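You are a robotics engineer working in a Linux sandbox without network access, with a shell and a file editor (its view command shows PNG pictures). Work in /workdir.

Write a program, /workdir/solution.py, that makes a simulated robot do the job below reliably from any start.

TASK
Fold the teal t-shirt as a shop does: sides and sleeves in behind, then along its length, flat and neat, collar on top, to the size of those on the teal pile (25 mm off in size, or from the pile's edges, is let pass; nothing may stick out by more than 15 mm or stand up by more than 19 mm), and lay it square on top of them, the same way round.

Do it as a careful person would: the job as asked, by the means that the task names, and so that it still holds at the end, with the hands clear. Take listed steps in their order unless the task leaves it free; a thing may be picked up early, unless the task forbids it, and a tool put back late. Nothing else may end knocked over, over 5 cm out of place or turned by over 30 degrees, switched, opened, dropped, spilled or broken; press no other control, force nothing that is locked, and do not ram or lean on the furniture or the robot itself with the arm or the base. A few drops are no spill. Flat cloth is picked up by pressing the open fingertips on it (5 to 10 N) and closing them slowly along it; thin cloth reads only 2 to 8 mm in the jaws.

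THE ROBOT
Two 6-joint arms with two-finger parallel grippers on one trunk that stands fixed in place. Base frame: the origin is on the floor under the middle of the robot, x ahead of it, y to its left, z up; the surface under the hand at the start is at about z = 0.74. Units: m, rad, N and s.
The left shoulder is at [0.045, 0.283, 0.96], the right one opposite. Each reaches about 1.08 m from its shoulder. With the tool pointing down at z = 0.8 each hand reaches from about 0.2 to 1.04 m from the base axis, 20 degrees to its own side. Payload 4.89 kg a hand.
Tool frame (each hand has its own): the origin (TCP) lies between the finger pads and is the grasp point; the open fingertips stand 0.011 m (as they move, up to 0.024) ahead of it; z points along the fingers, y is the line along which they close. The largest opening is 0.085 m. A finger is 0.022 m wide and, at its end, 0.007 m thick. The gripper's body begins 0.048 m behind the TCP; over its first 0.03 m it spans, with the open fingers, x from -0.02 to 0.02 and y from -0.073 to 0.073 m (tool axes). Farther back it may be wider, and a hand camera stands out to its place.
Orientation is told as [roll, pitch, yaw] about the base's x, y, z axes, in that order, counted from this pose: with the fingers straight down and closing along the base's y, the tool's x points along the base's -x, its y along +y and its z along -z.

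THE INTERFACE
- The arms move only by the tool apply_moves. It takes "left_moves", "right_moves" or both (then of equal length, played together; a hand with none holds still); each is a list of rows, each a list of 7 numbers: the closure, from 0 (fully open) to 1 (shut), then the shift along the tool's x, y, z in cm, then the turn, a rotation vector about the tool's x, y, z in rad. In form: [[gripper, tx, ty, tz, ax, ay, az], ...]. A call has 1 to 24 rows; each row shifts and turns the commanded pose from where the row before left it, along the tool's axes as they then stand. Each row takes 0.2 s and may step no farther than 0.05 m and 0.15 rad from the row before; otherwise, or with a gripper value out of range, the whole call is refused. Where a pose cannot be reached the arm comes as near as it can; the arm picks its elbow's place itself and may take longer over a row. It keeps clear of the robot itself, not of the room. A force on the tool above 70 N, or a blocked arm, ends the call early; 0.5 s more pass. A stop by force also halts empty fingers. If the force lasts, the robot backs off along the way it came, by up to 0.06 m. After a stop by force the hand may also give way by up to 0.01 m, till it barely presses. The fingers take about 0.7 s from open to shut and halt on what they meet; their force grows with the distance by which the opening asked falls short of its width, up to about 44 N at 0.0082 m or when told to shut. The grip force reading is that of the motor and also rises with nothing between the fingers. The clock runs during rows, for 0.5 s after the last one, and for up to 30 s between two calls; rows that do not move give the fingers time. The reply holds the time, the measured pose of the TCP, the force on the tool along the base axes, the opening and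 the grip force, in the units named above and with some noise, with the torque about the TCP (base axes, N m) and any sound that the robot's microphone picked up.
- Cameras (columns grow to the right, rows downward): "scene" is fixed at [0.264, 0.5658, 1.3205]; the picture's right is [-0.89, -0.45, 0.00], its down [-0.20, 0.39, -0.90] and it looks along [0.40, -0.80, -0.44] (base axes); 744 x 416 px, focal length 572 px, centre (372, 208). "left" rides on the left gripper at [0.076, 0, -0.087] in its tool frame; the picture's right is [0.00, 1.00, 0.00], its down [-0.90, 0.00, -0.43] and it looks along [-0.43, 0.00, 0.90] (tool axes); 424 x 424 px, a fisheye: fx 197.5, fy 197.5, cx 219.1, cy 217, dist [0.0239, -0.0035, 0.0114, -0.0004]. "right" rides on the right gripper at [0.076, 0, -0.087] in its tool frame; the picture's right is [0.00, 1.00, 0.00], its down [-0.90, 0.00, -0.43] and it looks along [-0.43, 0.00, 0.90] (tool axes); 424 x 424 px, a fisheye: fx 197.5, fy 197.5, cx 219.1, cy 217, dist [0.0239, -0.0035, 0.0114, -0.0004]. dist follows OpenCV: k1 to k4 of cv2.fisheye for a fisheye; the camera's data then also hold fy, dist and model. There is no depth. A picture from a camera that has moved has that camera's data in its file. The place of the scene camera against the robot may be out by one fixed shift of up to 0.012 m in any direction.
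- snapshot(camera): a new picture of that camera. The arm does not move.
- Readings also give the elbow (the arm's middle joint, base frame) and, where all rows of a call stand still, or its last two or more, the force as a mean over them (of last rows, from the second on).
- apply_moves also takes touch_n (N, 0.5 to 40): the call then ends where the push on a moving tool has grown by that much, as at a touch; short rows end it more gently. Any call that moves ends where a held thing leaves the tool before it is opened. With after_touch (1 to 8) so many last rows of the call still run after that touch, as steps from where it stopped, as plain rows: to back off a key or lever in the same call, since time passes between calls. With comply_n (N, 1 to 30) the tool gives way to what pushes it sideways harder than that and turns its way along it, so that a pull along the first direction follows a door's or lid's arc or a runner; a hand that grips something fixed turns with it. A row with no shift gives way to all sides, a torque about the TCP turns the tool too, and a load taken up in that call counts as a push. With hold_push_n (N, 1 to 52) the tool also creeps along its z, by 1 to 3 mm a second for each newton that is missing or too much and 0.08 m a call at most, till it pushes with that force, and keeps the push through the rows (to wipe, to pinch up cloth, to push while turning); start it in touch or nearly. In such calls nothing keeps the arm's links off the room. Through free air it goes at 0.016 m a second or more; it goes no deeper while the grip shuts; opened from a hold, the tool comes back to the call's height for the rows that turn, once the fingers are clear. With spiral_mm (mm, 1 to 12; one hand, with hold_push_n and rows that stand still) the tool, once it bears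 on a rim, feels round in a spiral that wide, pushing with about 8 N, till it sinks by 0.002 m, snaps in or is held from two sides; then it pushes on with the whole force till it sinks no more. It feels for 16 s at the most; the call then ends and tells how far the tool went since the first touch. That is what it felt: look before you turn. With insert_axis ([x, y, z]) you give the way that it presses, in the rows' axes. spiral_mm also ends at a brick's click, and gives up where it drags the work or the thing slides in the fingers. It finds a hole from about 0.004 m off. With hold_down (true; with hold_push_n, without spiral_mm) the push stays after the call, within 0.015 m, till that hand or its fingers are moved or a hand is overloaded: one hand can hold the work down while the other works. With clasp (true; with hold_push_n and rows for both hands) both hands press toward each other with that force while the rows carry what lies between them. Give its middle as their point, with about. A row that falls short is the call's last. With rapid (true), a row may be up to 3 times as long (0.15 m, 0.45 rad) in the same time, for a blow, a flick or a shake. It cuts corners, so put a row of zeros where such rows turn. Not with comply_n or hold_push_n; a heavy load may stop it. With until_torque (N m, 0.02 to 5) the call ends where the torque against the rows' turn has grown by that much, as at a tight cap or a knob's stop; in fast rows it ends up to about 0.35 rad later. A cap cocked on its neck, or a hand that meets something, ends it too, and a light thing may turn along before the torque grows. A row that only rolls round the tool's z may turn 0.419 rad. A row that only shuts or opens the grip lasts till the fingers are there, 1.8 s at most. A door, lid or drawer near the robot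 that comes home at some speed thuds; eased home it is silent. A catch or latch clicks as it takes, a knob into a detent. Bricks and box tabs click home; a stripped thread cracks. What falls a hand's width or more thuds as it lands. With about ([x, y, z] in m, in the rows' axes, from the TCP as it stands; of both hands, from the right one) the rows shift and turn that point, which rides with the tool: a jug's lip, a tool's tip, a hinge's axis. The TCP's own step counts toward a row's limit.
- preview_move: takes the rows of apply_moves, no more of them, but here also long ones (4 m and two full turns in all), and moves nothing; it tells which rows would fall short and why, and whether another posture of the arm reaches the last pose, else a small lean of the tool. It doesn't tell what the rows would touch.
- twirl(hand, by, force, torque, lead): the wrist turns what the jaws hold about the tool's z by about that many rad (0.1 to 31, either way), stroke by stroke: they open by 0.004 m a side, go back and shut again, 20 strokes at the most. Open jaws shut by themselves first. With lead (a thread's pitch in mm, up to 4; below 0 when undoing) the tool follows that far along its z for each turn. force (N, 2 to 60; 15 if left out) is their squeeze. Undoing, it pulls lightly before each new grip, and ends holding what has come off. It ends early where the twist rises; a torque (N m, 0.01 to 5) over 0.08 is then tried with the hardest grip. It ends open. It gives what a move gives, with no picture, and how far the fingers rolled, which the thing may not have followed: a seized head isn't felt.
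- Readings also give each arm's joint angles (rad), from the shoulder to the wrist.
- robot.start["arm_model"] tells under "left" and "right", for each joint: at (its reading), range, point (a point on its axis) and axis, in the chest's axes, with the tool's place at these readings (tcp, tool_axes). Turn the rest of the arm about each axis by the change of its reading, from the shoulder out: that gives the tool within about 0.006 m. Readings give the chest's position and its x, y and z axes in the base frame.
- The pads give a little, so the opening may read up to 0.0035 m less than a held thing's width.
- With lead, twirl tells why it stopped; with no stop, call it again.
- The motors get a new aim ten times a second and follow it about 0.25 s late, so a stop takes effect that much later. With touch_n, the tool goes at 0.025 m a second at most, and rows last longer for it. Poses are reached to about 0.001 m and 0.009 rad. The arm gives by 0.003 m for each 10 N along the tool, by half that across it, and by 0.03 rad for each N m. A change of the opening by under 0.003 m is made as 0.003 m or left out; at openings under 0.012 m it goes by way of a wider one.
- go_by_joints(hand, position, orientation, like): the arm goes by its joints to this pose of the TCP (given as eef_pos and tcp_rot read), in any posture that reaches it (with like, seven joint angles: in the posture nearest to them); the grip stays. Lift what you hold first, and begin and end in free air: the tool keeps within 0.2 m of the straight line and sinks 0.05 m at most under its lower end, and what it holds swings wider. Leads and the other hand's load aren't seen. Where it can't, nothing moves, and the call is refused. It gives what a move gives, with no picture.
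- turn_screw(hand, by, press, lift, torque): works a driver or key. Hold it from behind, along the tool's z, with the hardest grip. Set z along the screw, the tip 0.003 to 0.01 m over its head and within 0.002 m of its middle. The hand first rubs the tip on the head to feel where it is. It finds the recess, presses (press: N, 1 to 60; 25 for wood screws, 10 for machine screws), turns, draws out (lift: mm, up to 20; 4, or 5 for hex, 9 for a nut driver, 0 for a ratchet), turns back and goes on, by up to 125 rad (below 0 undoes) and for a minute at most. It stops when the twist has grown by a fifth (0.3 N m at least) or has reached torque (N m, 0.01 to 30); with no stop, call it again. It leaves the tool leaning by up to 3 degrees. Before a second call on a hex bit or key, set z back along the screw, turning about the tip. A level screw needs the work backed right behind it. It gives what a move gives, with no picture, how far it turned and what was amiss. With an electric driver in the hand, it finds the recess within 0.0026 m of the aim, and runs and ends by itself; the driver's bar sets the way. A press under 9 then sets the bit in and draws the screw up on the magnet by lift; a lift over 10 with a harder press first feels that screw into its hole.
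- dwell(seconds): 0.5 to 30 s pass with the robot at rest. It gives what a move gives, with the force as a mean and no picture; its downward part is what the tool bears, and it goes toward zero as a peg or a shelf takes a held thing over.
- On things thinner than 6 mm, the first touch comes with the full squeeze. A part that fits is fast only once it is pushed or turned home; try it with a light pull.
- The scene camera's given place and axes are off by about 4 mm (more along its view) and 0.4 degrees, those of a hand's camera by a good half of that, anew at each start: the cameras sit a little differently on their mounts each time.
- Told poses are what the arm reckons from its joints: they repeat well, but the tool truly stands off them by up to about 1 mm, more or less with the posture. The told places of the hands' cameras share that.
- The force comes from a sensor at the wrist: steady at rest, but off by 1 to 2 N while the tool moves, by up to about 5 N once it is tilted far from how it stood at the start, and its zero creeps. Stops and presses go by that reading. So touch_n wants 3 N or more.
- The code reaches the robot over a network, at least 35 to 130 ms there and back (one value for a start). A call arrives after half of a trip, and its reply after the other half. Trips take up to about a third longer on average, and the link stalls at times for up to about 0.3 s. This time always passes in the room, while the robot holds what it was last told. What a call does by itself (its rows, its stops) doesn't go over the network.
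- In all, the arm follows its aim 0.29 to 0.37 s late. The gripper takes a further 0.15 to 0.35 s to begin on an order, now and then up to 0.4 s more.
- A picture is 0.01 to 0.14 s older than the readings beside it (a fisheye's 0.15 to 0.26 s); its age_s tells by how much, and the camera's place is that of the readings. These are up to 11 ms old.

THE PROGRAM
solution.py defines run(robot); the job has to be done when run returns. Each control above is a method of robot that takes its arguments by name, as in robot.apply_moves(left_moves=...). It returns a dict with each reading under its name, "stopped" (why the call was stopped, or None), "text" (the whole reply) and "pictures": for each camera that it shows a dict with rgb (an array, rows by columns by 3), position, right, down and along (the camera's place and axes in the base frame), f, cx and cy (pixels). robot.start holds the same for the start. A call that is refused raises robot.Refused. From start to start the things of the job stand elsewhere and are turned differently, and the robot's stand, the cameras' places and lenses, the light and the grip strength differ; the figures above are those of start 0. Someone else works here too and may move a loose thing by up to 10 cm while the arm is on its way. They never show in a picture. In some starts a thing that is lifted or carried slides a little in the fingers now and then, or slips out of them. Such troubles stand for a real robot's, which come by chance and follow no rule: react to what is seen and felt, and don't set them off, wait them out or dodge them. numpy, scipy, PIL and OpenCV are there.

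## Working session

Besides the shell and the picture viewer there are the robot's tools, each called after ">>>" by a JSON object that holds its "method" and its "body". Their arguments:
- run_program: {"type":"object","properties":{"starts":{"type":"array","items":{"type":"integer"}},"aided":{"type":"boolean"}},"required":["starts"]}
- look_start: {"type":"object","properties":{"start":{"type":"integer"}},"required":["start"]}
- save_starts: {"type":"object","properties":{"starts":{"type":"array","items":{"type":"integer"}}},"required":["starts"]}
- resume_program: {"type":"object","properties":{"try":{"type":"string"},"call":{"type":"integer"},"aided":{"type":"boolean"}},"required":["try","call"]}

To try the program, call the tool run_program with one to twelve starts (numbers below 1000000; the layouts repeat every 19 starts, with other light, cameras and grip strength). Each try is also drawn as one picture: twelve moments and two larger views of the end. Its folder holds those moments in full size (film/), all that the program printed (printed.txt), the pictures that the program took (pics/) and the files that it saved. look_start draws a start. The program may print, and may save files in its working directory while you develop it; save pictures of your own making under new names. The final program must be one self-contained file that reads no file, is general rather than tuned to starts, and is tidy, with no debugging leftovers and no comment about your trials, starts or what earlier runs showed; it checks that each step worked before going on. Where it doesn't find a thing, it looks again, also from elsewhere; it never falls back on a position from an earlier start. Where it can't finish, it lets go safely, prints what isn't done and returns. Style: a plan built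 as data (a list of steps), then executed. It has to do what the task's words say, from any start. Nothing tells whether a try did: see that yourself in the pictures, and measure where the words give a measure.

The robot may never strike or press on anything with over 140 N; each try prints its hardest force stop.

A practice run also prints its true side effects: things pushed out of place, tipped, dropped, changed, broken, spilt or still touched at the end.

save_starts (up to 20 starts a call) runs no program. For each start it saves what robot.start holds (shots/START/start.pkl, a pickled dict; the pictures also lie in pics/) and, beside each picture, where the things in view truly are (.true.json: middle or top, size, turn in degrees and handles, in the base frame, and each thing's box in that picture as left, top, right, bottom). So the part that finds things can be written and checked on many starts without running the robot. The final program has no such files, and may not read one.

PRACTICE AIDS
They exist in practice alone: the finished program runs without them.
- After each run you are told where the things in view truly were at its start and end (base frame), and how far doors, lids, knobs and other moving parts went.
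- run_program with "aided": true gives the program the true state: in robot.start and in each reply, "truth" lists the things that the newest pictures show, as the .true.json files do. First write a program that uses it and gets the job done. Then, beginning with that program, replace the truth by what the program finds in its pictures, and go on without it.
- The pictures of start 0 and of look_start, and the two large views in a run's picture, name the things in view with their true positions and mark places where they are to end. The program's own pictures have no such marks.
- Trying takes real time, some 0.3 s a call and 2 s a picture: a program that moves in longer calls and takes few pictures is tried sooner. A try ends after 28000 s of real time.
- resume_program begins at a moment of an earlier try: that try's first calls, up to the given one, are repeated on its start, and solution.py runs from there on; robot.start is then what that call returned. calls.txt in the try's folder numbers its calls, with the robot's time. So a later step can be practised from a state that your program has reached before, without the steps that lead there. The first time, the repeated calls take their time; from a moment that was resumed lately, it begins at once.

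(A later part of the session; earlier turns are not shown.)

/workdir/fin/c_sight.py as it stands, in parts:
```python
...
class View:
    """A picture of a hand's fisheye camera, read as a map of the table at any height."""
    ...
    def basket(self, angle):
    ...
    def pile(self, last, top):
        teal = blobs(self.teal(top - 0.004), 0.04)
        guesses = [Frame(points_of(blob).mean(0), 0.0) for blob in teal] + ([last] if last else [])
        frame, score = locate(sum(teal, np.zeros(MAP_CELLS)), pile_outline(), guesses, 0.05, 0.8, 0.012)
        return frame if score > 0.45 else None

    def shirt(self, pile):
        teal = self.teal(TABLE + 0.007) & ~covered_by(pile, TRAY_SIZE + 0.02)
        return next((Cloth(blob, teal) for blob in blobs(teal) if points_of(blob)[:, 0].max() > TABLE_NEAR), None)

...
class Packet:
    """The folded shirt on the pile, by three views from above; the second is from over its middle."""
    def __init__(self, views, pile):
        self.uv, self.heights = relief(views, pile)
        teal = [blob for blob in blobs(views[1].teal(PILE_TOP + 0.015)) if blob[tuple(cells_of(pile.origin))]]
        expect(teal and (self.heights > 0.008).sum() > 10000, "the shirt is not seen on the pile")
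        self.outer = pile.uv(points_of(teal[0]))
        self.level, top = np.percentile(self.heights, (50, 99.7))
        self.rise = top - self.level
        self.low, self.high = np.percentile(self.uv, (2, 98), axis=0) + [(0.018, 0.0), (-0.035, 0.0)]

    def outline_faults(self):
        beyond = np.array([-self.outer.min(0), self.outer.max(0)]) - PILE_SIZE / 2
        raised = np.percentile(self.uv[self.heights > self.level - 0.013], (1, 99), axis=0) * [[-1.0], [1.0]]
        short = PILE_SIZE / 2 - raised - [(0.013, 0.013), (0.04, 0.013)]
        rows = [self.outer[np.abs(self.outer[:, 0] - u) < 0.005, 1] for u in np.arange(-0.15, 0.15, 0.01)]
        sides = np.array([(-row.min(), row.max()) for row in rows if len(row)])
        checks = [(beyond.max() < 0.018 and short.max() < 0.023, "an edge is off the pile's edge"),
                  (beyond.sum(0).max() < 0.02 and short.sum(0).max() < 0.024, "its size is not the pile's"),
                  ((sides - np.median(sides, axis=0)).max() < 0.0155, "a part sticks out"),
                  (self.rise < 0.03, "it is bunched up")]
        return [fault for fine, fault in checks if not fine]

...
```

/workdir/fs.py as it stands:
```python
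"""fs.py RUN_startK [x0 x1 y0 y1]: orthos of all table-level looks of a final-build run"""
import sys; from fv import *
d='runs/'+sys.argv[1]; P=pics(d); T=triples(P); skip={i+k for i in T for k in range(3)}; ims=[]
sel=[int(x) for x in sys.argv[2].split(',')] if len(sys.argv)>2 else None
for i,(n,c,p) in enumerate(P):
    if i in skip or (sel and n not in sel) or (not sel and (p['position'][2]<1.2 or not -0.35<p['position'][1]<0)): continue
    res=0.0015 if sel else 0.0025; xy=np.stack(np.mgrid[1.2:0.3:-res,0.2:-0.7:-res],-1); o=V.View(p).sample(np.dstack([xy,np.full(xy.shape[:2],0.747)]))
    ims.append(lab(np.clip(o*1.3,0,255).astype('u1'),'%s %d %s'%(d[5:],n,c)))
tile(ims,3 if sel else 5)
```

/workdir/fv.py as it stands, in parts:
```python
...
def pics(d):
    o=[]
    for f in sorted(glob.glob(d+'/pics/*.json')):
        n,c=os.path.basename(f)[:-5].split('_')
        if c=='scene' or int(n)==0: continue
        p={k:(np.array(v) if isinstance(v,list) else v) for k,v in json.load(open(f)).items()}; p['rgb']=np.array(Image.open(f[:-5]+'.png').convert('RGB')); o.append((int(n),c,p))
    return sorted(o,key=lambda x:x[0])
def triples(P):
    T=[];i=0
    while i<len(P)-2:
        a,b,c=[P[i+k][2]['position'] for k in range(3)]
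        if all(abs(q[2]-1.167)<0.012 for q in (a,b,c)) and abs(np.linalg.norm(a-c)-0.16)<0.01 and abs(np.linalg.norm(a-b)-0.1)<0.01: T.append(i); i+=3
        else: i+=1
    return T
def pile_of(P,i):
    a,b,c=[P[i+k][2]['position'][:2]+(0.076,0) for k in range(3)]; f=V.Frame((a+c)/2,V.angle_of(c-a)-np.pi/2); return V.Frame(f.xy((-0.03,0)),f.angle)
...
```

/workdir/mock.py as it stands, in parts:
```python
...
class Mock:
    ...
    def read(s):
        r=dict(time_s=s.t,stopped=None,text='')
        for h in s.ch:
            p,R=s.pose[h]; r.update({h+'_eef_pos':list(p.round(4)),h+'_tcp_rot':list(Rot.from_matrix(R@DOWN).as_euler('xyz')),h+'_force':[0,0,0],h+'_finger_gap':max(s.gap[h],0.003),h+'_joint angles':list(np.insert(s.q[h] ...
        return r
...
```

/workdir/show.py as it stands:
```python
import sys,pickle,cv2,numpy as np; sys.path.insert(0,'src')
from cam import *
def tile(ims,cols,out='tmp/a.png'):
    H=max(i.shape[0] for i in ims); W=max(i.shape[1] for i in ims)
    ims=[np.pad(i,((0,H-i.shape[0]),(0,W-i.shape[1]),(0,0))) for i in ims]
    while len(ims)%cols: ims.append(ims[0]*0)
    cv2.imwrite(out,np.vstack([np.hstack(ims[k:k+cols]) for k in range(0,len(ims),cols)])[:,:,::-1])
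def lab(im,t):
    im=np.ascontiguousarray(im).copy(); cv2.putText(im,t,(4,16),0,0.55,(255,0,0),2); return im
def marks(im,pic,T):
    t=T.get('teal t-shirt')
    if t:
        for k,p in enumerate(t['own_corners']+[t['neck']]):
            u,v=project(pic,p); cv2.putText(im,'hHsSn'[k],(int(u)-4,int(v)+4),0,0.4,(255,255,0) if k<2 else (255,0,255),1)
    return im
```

View /workdir/tmp/s50.png

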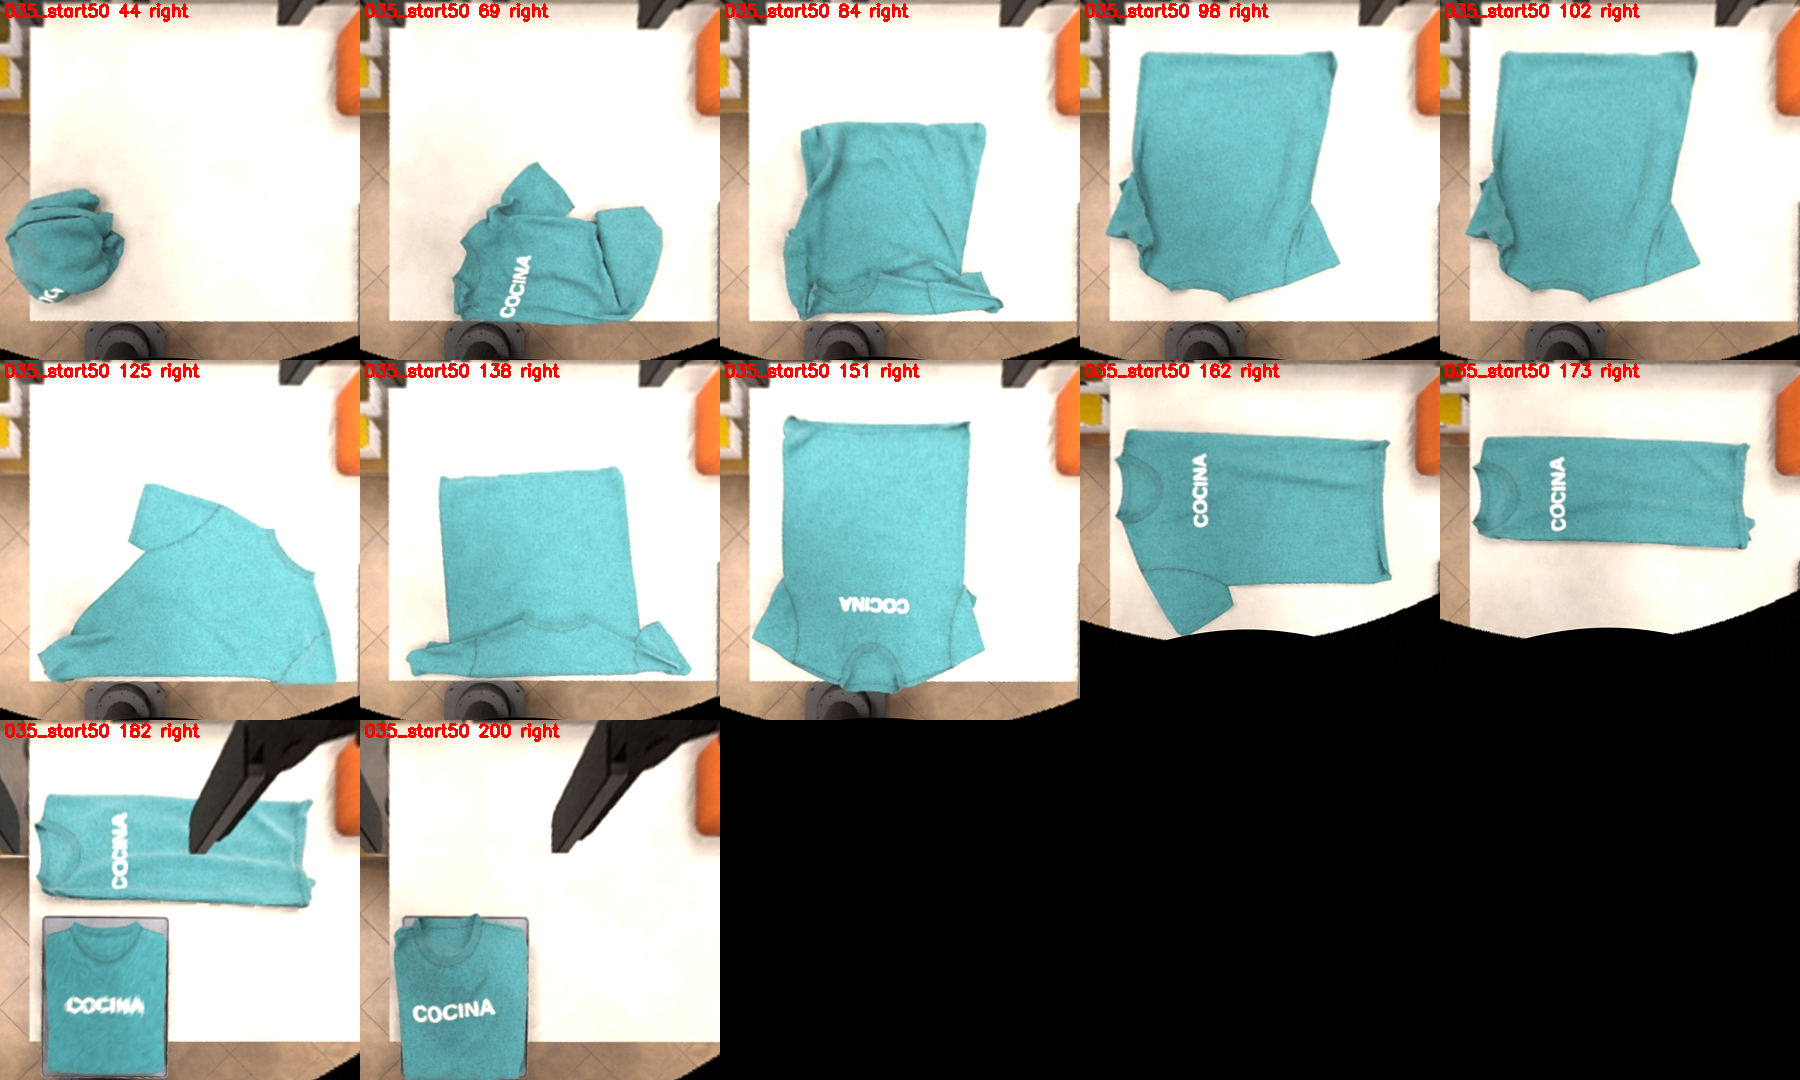

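View /workdir/tmp/s51.png

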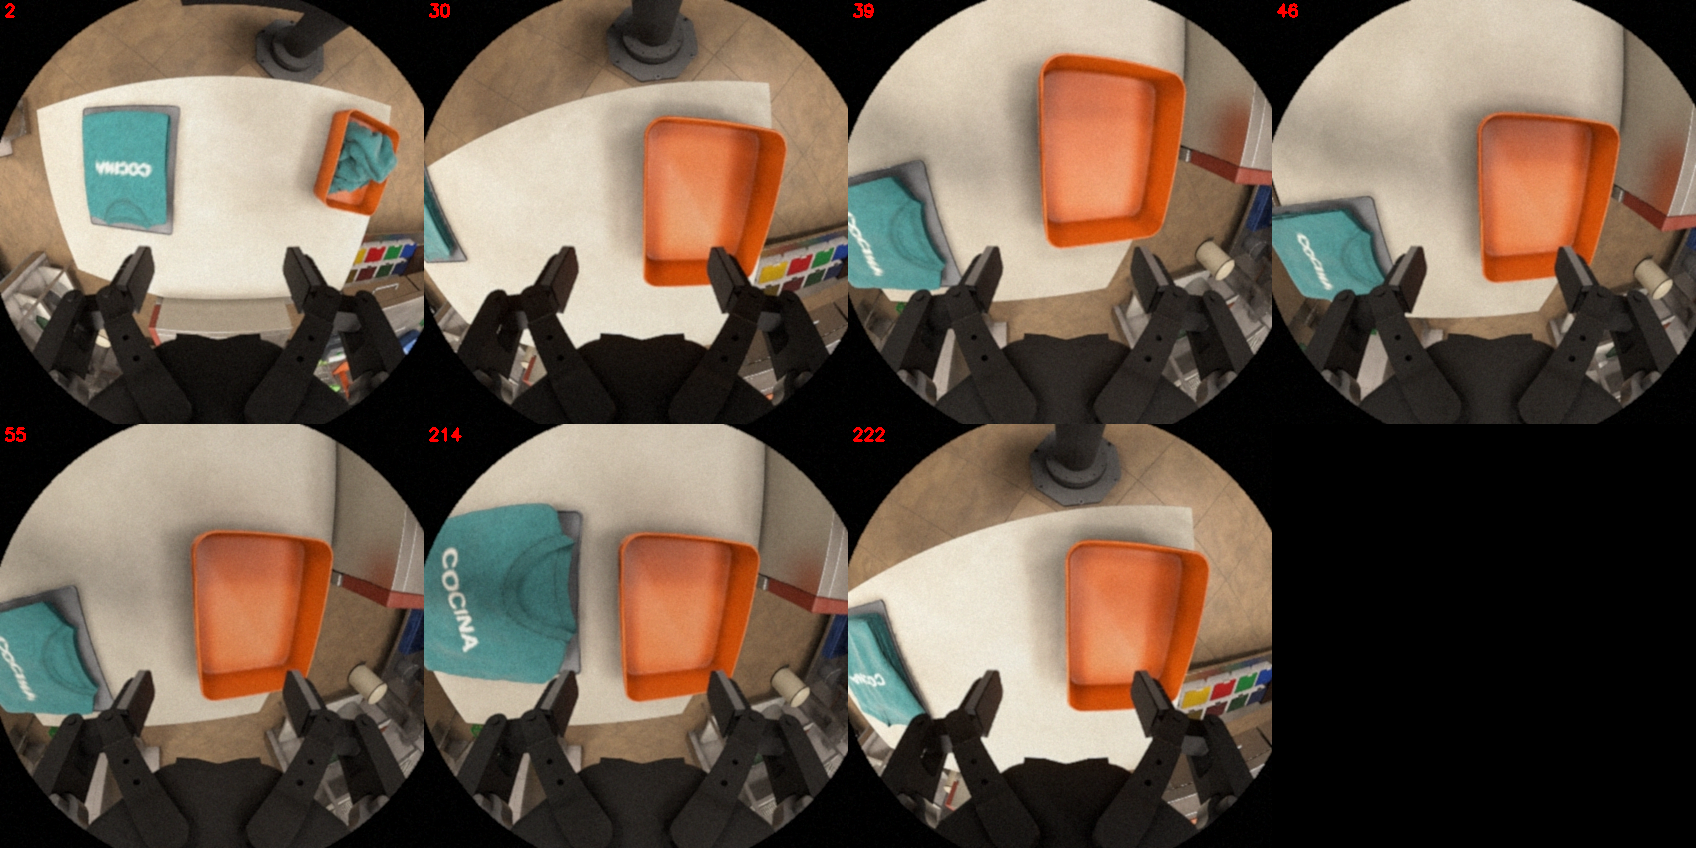

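```bash
cd /workdir && python3 fv.py 032 2>&1 | cut -c1-200; for r in 026 029 030 031 033 034; do for f in runs/${r}_start*/log.txt; do echo -n "$(echo $f | cut -d/ -f2): "; grep -h "relief" $f | sed 's/.*relief//' | tr -d '\n' | cut -c1-200; echo; done; done
```

```text
032_start40 call 132 laid  beyond [7, 3, -1, 2] short [-2, -1, -16, -4] out [9, 2] lvl [19] rise [12] []
032_start40 call 165 final beyond [5, 1, -10, 3] short [-10, -1, -3, -5] out [6, 3] lvl [19] rise [8] []
032_start41 call 125 laid  beyond [-7, -3, 3, 3] short [8, 5, -4, -6] out [6, 3] lvl [24] rise [15] []
032_start41 call 159 final beyond [7, 0, -10, 1] short [-10, 1, 4, -5] out [2, 4] lvl [19] rise [9] []
032_start42 call 126 laid  beyond [0, 4, -2, -1] short [-1, -6, -15, 0] out [6, 3] lvl [24] rise [21] []
032_start42 call 171 final beyond [2, -1, -6, 3] short [-5, -2, -2, -5] out [3, 3] lvl [22] rise [10] []
032_start43 call 121 laid  beyond [-1, -6, -1, 10] short [3, 5, -14, -10] out [3, 4] lvl [24] rise [19] []
032_start43 call 177 final beyond [4, 5, -7, 4] short [-9, -7, -7, -7] out [6, 4] lvl [21] rise [12] []
032_start44 call 196 laid  beyond [5, 5, 7, 5] short [-1, 1, 4, -5] out [7, 7] lvl [28] rise [10] []
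032_start44 call 229 final beyond [10, 7, -7, 7] short [-13, -5, 5, -10] out [8, 4] lvl [22] rise [9] []
032_start45 call 133 laid  beyond [7, -6, -3, 12] short [-2, 10, 5, -5] out [3, 4] lvl [27] rise [15] []
032_start45 call 177 final beyond [4, 4, -10, 4] short [-5, -4, 14, -5] out [6, 5] lvl [21] rise [9] []
026_start0: 
026_start1: 
026_start2: 
026_start3: 
026_start4: 
026_start5: 
029_start26:  [0.021, 0.031, 0.034]

029_start27:  [0.027, 0.037, 0.041]

029_start29:  [0.016, 0.025, 0.027]

029_start30:  [0.022, 0.034, 0.039]

029_start31:  [0.03, 0.039, 0.042]

029_start34:  [0.018, 0.028, 0.03]

030_start13:  [0.022, 0.033, 0.036] [0.021, 0.033, 0.034] [0.018, 0.025, 0.027] [0.016, 0.025, 0.027] [0.018, 0.024, 0.027]

030_start14:  [0.027, 0.036, 0.037] [0.028, 0.037, 0.039] [0.027, 0.037, 0.039] [0.025, 0.034, 0.037] [0.024, 0.034, 0.036]

030_start16:  [0.024, 0.034, 0.039] [0.022, 0.033, 0.039] [0.021, 0.031, 0.036] [0.019, 0.027, 0.028] [0.018, 0.024, 0.028]

030_start17:  [0.024, 0.033, 0.034] [0.019, 0.03, 0.031] [0.022, 0.028, 0.031] [0.016, 0.021, 0.024] [0.018, 0.024, 0.025]

030_start18:  [0.027, 0.034, 0.036]

030_start6:  [0.019, 0.031, 0.036]

031_start0: 
031_start1: 
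031_start16:  [0.024, 0.034, 0.042] [0.024, 0.034, 0.042] [0.021, 0.025, 0.028]

031_start2: 
031_start3: 
031_start9: 
033_start10:  [0.025, 0.033, 0.036] [0.024, 0.031, 0.034] [0.021, 0.027, 0.03] [0.022, 0.028, 0.033] [0.022, 0.03, 0.031] [0.024, 0.03, 0.031]

033_start11:  [0.028, 0.037, 0.042] [0.025, 0.034, 0.039] [0.022, 0.031, 0.034] [0.022, 0.03, 0.034] [0.022, 0.028, 0.034] [0.021, 0.027, 0.031] [0.021, 0.028, 0.031] [0.019, 0.027, 0.03] [0.021, 0.028, 0.031]

033_start12:  [0.024, 0.036, 0.039] [0.019, 0.031, 0.037] [0.019, 0.027, 0.03] [0.019, 0.027, 0.031] [0.018, 0.025, 0.03] [0.019, 0.027, 0.031] [0.019, 0.027, 0.033]

033_start13:  [0.021, 0.027, 0.03] [0.018, 0.024, 0.028] [0.018, 0.024, 0.025] [0.016, 0.022, 0.025] [0.016, 0.022, 0.024] [0.015, 0.021, 0.022] [0.015, 0.021, 0.022]

033_start15:  [0.027, 0.036, 0.039] [0.024, 0.033, 0.037] [0.019, 0.025, 0.028] [0.021, 0.027, 0.028] [0.018, 0.024, 0.025] [0.018, 0.024, 0.027] [0.019, 0.024, 0.027]

033_start8:  [0.024, 0.034, 0.037] [0.024, 0.034, 0.037] [0.021, 0.027, 0.028] [0.019, 0.024, 0.027] [0.019, 0.025, 0.028] [0.019, 0.025, 0.027] [0.018, 0.024, 0.025]

034_start0:  [0.021, 0.033, 0.039] [0.021, 0.031, 0.036]

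034_start1: 
034_start2: 
034_start3:  [0.022, 0.031, 0.034]

034_start4: 
034_start5: 
```

```bash
cd /workdir && cat fp.py | head -20; python3 fp.py 035 2>&1 | cut -c1-200
```

```text
"""fp.py RUN : height maps of all triples"""
from fv import *
rows=[]
for d in sorted(sum((glob.glob(f'runs/{x}_start*') for x in sys.argv[1].split(',')),[])):
    P=pics(d); row=[]; o=d[5:]
    for i in triples(P)[-5:]:
        pile=pile_of(P,i); views=[V.View(P[i+k][2]) for k in range(3)]; k=V.Packet(views,pile); o+=' | %d: %d/%d/%d'%(P[i][0],*r([k.level,k.level+k.rise,k.heights.max()]))
        row.append(cv2.resize(draw(views,pile,k,'')[1],None,fx=0.7,fy=0.7))
    print(o); rows.append(row[1:]+[row[0]*0]*(5-len(row)))
tile([x[j] for j in range(4) for x in rows],len(rows))
035_start46 | 134: 22/39/40 | 150: 22/37/46 | 169: 21/30/31 | 187: 21/28/28
035_start47 | 133: 25/39/39 | 149: 24/37/37 | 168: 21/28/30 | 184: 21/28/30
035_start48 | 134: 24/37/37 | 150: 25/37/37 | 169: 19/28/28 | 188: 19/30/30
035_start49 | 134: 25/37/39 | 149: 25/37/37 | 168: 21/30/30 | 184: 21/28/28
035_start50 | 194: 30/51/51 | 209: 27/48/49 | 227: 24/39/40 | 246: 24/39/39 | 257: 24/39/39
035_start51 | 155: 24/36/37 | 171: 22/36/42 | 189: 19/31/58 | 208: 18/28/28
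```

```bash
cd /workdir && python3 - <<'E'
def sub(f, a, b):
    s = open(f).read(); assert s.count(a) == 1, (f, a[:60], s.count(a)); open(f, 'w').write(s.replace(a, b))
C = 'fin/c_sight.py'
sub(C, '''        self.level, top = np.percentile(self.heights, (50, 99.7))
        self.rise = top - self.level
''', '''        self.level, self.top = np.percentile(self.heights, (50, 99.7))
        self.rise = self.top - self.level
''')
sub(C, '(self.rise < 0.03, "it is bunched up")', '(self.top < 0.047, "it is bunched up")')
E
./mk x0 && python3 dry.py 7 2>&1 | tail -2; ./mk && cp solution.py tmp/sol_036.py && python3 fv.py 035,032 | grep laid | cut -c1-14,60-200
python3 - <<'E'
import sys; sys.path.insert(0,'/workdir'); import os; os.chdir('/workdir')
from fv import *
P=pics('runs/035_start46'); i=triples(P)[0]; pile=pile_of(P,i)
views=[V.View(dict(P[i+k][2],rgb=np.full_like(P[i+k][2]['rgb'],180))) for k in range(3)]
try: V.Packet(views,pile)
except V.Setback as e: print('blank views ->',e)
print(views[0].basket(0.),views[0].pile(None,0.783),views[0].pile(pile,0.783),views[0].shirt(pile))
E
awk 'length>120' solution.py | wc -l
```

```text
fold_onto_pile t 170.4  [] 0 near 0.188 (3, ((0.34), (0.04), (1.12)), ((0.34), (-0.15), (1.12)))
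end 320.1000000000004
032_start40 ca-1, -16, -4] out [9, 2] lvl [19] rise [12] []
032_start41 ca5, -4, -6] out [6, 3] lvl [24] rise [15] []
032_start42 ca -6, -15, 0] out [6, 3] lvl [24] rise [21] []
032_start43 ca, 5, -14, -10] out [3, 4] lvl [24] rise [19] []
032_start44 ca, 4, -5] out [7, 7] lvl [28] rise [10] []
032_start45 ca, 10, 5, -5] out [3, 4] lvl [27] rise [15] []
035_start46 ca 4, -15, -8] out [2, 12] lvl [22] rise [16] []
035_start47 ca 10, 2, -12] out [7, 2] lvl [25] rise [13] []
035_start48 ca -2, 2, -15] out [3, 4] lvl [24] rise [13] []
035_start49 ca0, -13, -4] out [5, 4] lvl [25] rise [12] []
035_start50 ca, 8, -2, -14] out [3, 9] lvl [30] rise [21] ['it is bunched up']
035_start51 ca7, -4, 3] out [5, 5] lvl [24] rise [12] []
blank views -> the shirt is not seen on the pile
None None None None
0
```

>>> {"method": "run_program", "body": {"starts": [52,53,54,55,56,57]}}

```text
start 52: the program ran to its end; ended at 411 s after 182 calls; force stops 0; side effects: none; picture: runs/036_start52/film.png
truly, at the start (base frame, m): teal t-shirt middle [0.579, -0.039, 0.788], its own corners (two of the hem, then the upper outer ends) [[0.592, -0.133, 0.748], [0.56, -0.029, 0.746], [0.713, -0.112, 0.756], [0.523, -0.112, 0.745]], the middle of its top edge [0.607, 0.073, 0.748], 12% lying open; laundry basket middle [0.602, -0.03, 0.782], turned -87.0 degrees
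truly, at the end (base frame, m): teal t-shirt middle [0.625, -0.836, 0.792], its own corners (two of the hem, then the upper outer ends) [[0.743, -0.701, 0.789], [0.745, -0.867, 0.79], [0.742, -0.813, 0.79], [0.723, -0.794, 0.795]], the middle of its top edge [0.821, -0.812, 0.785], 32% lying open
truly, parts that move: label roll turns from 0 (shut) to 360 (open) degrees: 0 at the start, 0 to 0 on the way, 0 at the end

start 53: the program ran to its end; ended at 1051 s after 459 calls; force stops 0; side effects: none; picture: runs/036_start53/film.png
truly, at the start (base frame, m): teal t-shirt middle [0.606, -0.032, 0.788], its own corners (two of the hem, then the upper outer ends) [[0.605, -0.126, 0.748], [0.588, -0.019, 0.746], [0.727, -0.125, 0.756], [0.539, -0.094, 0.745]], the middle of its top edge [0.651, 0.075, 0.748], 12% lying open; laundry basket middle [0.63, -0.026, 0.782], turned -96.0 degrees
truly, at the end (base frame, m): teal t-shirt middle [0.625, -0.8, 0.794], its own corners (two of the hem, then the upper outer ends) [[0.774, -0.719, 0.795], [0.752, -0.87, 0.788], [0.712, -0.789, 0.794], [0.702, -0.788, 0.796]], the middle of its top edge [0.814, -0.767, 0.785], 30% lying open
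truly, parts that move: label roll turns from 0 (shut) to 360 (open) degrees: 0 at the start, 0 to 0 on the way, 0 at the end
Could not make sure that it lies neat and square on the pile: an edge is off the pile's edge.
Could not make sure that it lies flat and face up: the shirt does not lie face up.
Could not make sure that it lies neat and square on the pile: an edge is off the pile's edge.
Could not make sure that it lies flat and face up: the shirt does not lie face up.

start 54: the program ran to its end; ended at 389 s after 172 calls; force stops 0; side effects: none; picture: runs/036_start54/film.png
truly, at the start (base frame, m): teal t-shirt middle [0.596, -0.017, 0.788], its own corners (two of the hem, then the upper outer ends) [[0.609, -0.11, 0.748], [0.577, -0.007, 0.746], [0.73, -0.09, 0.756], [0.54, -0.089, 0.745]], the middle of its top edge [0.624, 0.096, 0.748], 12% lying open; laundry basket middle [0.619, -0.007, 0.782], turned -87.0 degrees
truly, at the end (base frame, m): teal t-shirt middle [0.633, -0.778, 0.792], its own corners (two of the hem, then the upper outer ends) [[0.763, -0.699, 0.79], [0.767, -0.856, 0.788], [0.732, -0.774, 0.788], [0.731, -0.777, 0.794]], the middle of its top edge [0.82, -0.716, 0.784], 32% lying open
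truly, parts that move: label roll turns from 0 (shut) to 360 (open) degrees: 0 at the start, 0 to 0 on the way, 0 at the end

start 55: the program ran to its end; ended at 390 s after 172 calls; force stops 0; side effects: none; picture: runs/036_start55/film.png
truly, at the start (base frame, m): teal t-shirt middle [0.601, -0.022, 0.788], its own corners (two of the hem, then the upper outer ends) [[0.599, -0.116, 0.748], [0.583, -0.009, 0.746], [0.722, -0.115, 0.756], [0.534, -0.084, 0.745]], the middle of its top edge [0.645, 0.085, 0.748], 12% lying open; laundry basket middle [0.624, -0.016, 0.782], turned -96.0 degrees
truly, at the end (base frame, m): teal t-shirt middle [0.635, -0.757, 0.793], its own corners (two of the hem, then the upper outer ends) [[0.757, -0.676, 0.791], [0.764, -0.817, 0.791], [0.749, -0.746, 0.793], [0.734, -0.738, 0.794]], the middle of its top edge [0.833, -0.74, 0.785], 31% lying open
truly, parts that move: label roll turns from 0 (shut) to 360 (open) degrees: 0 at the start, 0 to 0 on the way, 0 at the end

start 56: the program ran to its end; ended at 386 s after 172 calls; force stops 0; side effects: none; picture: runs/036_start56/film.png
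truly, at the start (base frame, m): teal t-shirt middle [0.565, -0.022, 0.788], its own corners (two of the hem, then the upper outer ends) [[0.572, -0.117, 0.748], [0.547, -0.011, 0.746], [0.694, -0.105, 0.756], [0.504, -0.09, 0.745]], the middle of its top edge [0.601, 0.088, 0.748], 12% lying open; laundry basket middle [0.588, -0.015, 0.782], turned -91.0 degrees
truly, at the end (base frame, m): teal t-shirt middle [0.626, -0.731, 0.793], its own corners (two of the hem, then the upper outer ends) [[0.735, -0.65, 0.788], [0.763, -0.784, 0.79], [0.736, -0.711, 0.788], [0.718, -0.678, 0.799]], the middle of its top edge [0.812, -0.667, 0.782], 31% lying open
truly, parts that move: label roll turns from 0 (shut) to 360 (open) degrees: 0 at the start, 0 to 0 on the way, 0 at the end

start 57: the program ran to its end; ended at 377 s after 166 calls; force stops 0; side effects: none; picture: runs/036_start57/film.png
truly, at the start (base frame, m): teal t-shirt middle [0.603, -0.038, 0.788], its own corners (two of the hem, then the upper outer ends) [[0.612, -0.132, 0.748], [0.584, -0.027, 0.746], [0.734, -0.118, 0.756], [0.544, -0.108, 0.745]], the middle of its top edge [0.636, 0.073, 0.748], 12% lying open; laundry basket middle [0.626, -0.03, 0.782], turned -90.0 degrees
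truly, at the end (base frame, m): teal t-shirt middle [0.61, -0.821, 0.794], its own corners (two of the hem, then the upper outer ends) [[0.751, -0.758, 0.789], [0.725, -0.876, 0.785], [0.702, -0.796, 0.795], [0.703, -0.846, 0.802]], the middle of its top edge [0.805, -0.796, 0.785], 30% lying open
truly, parts that move: label roll turns from 0 (shut) to 360 (open) degrees: 0 at the start, 0 to 0 on the way, 0 at the end
```

```bash
cd /workdir; python3 fv.py 036 2>&1 | cut -c1-220; cp tmp/a.png tmp/v36.png; python3 fs.py 036_start53; cp tmp/a.png tmp/s53.png
```

```text
036_start52 call 140 laid  beyond [16, -4, -22, 5] short [-15, 5, 5, -9] out [5, 3] lvl [18] rise [18] []
036_start52 call 204 final beyond [-3, 10, -10, -1] short [-8, -13, -7, -3] out [6, 3] lvl [12] rise [9] []
036_start53 call 135 laid  beyond [4, -10, -4, 20] short [-3, 10, -12, -17] out [4, 10] lvl [25] rise [15] ["an edge is off the pile's edge"]
036_start53 call 292 laid  beyond [3, -11, -7, 19] short [-3, 8, -6, -12] out [3, 11] lvl [27] rise [9] ["an edge is off the pile's edge"]
036_start53 call 450 laid  beyond [1, -1, -1, 11] short [1, 6, 3, -10] out [8, 3] lvl [28] rise [9] []
036_start53 call 499 final beyond [3, 4, -7, 9] short [-8, -5, 3, -11] out [7, 5] lvl [19] rise [11] []
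036_start54 call 142 laid  beyond [3, -5, 5, 13] short [-3, 2, -7, -15] out [3, 4] lvl [21] rise [12] []
036_start54 call 195 final beyond [4, 8, -3, 4] short [-10, -12, 2, -8] out [4, 3] lvl [16] rise [9] []
036_start55 call 140 laid  beyond [5, 2, 3, 0] short [-1, -1, -9, 1] out [5, 7] lvl [24] rise [15] []
036_start55 call 194 final beyond [8, -1, -3, 8] short [-11, -1, -1, -10] out [3, 6] lvl [18] rise [9] []
036_start56 call 140 laid  beyond [3, 0, 3, 12] short [-4, 0, -10, -8] out [4, 10] lvl [22] rise [16] []
036_start56 call 193 final beyond [4, 4, -2, 7] short [-9, -5, -4, -11] out [6, 2] lvl [19] rise [9] []
036_start57 call 134 laid  beyond [-3, -13, 1, 9] short [-1, 12, -14, -11] out [2, 4] lvl [24] rise [15] []
036_start57 call 187 final beyond [3, 2, -12, -1] short [-9, -4, -3, -4] out [6, 3] lvl [18] rise [9] []
```

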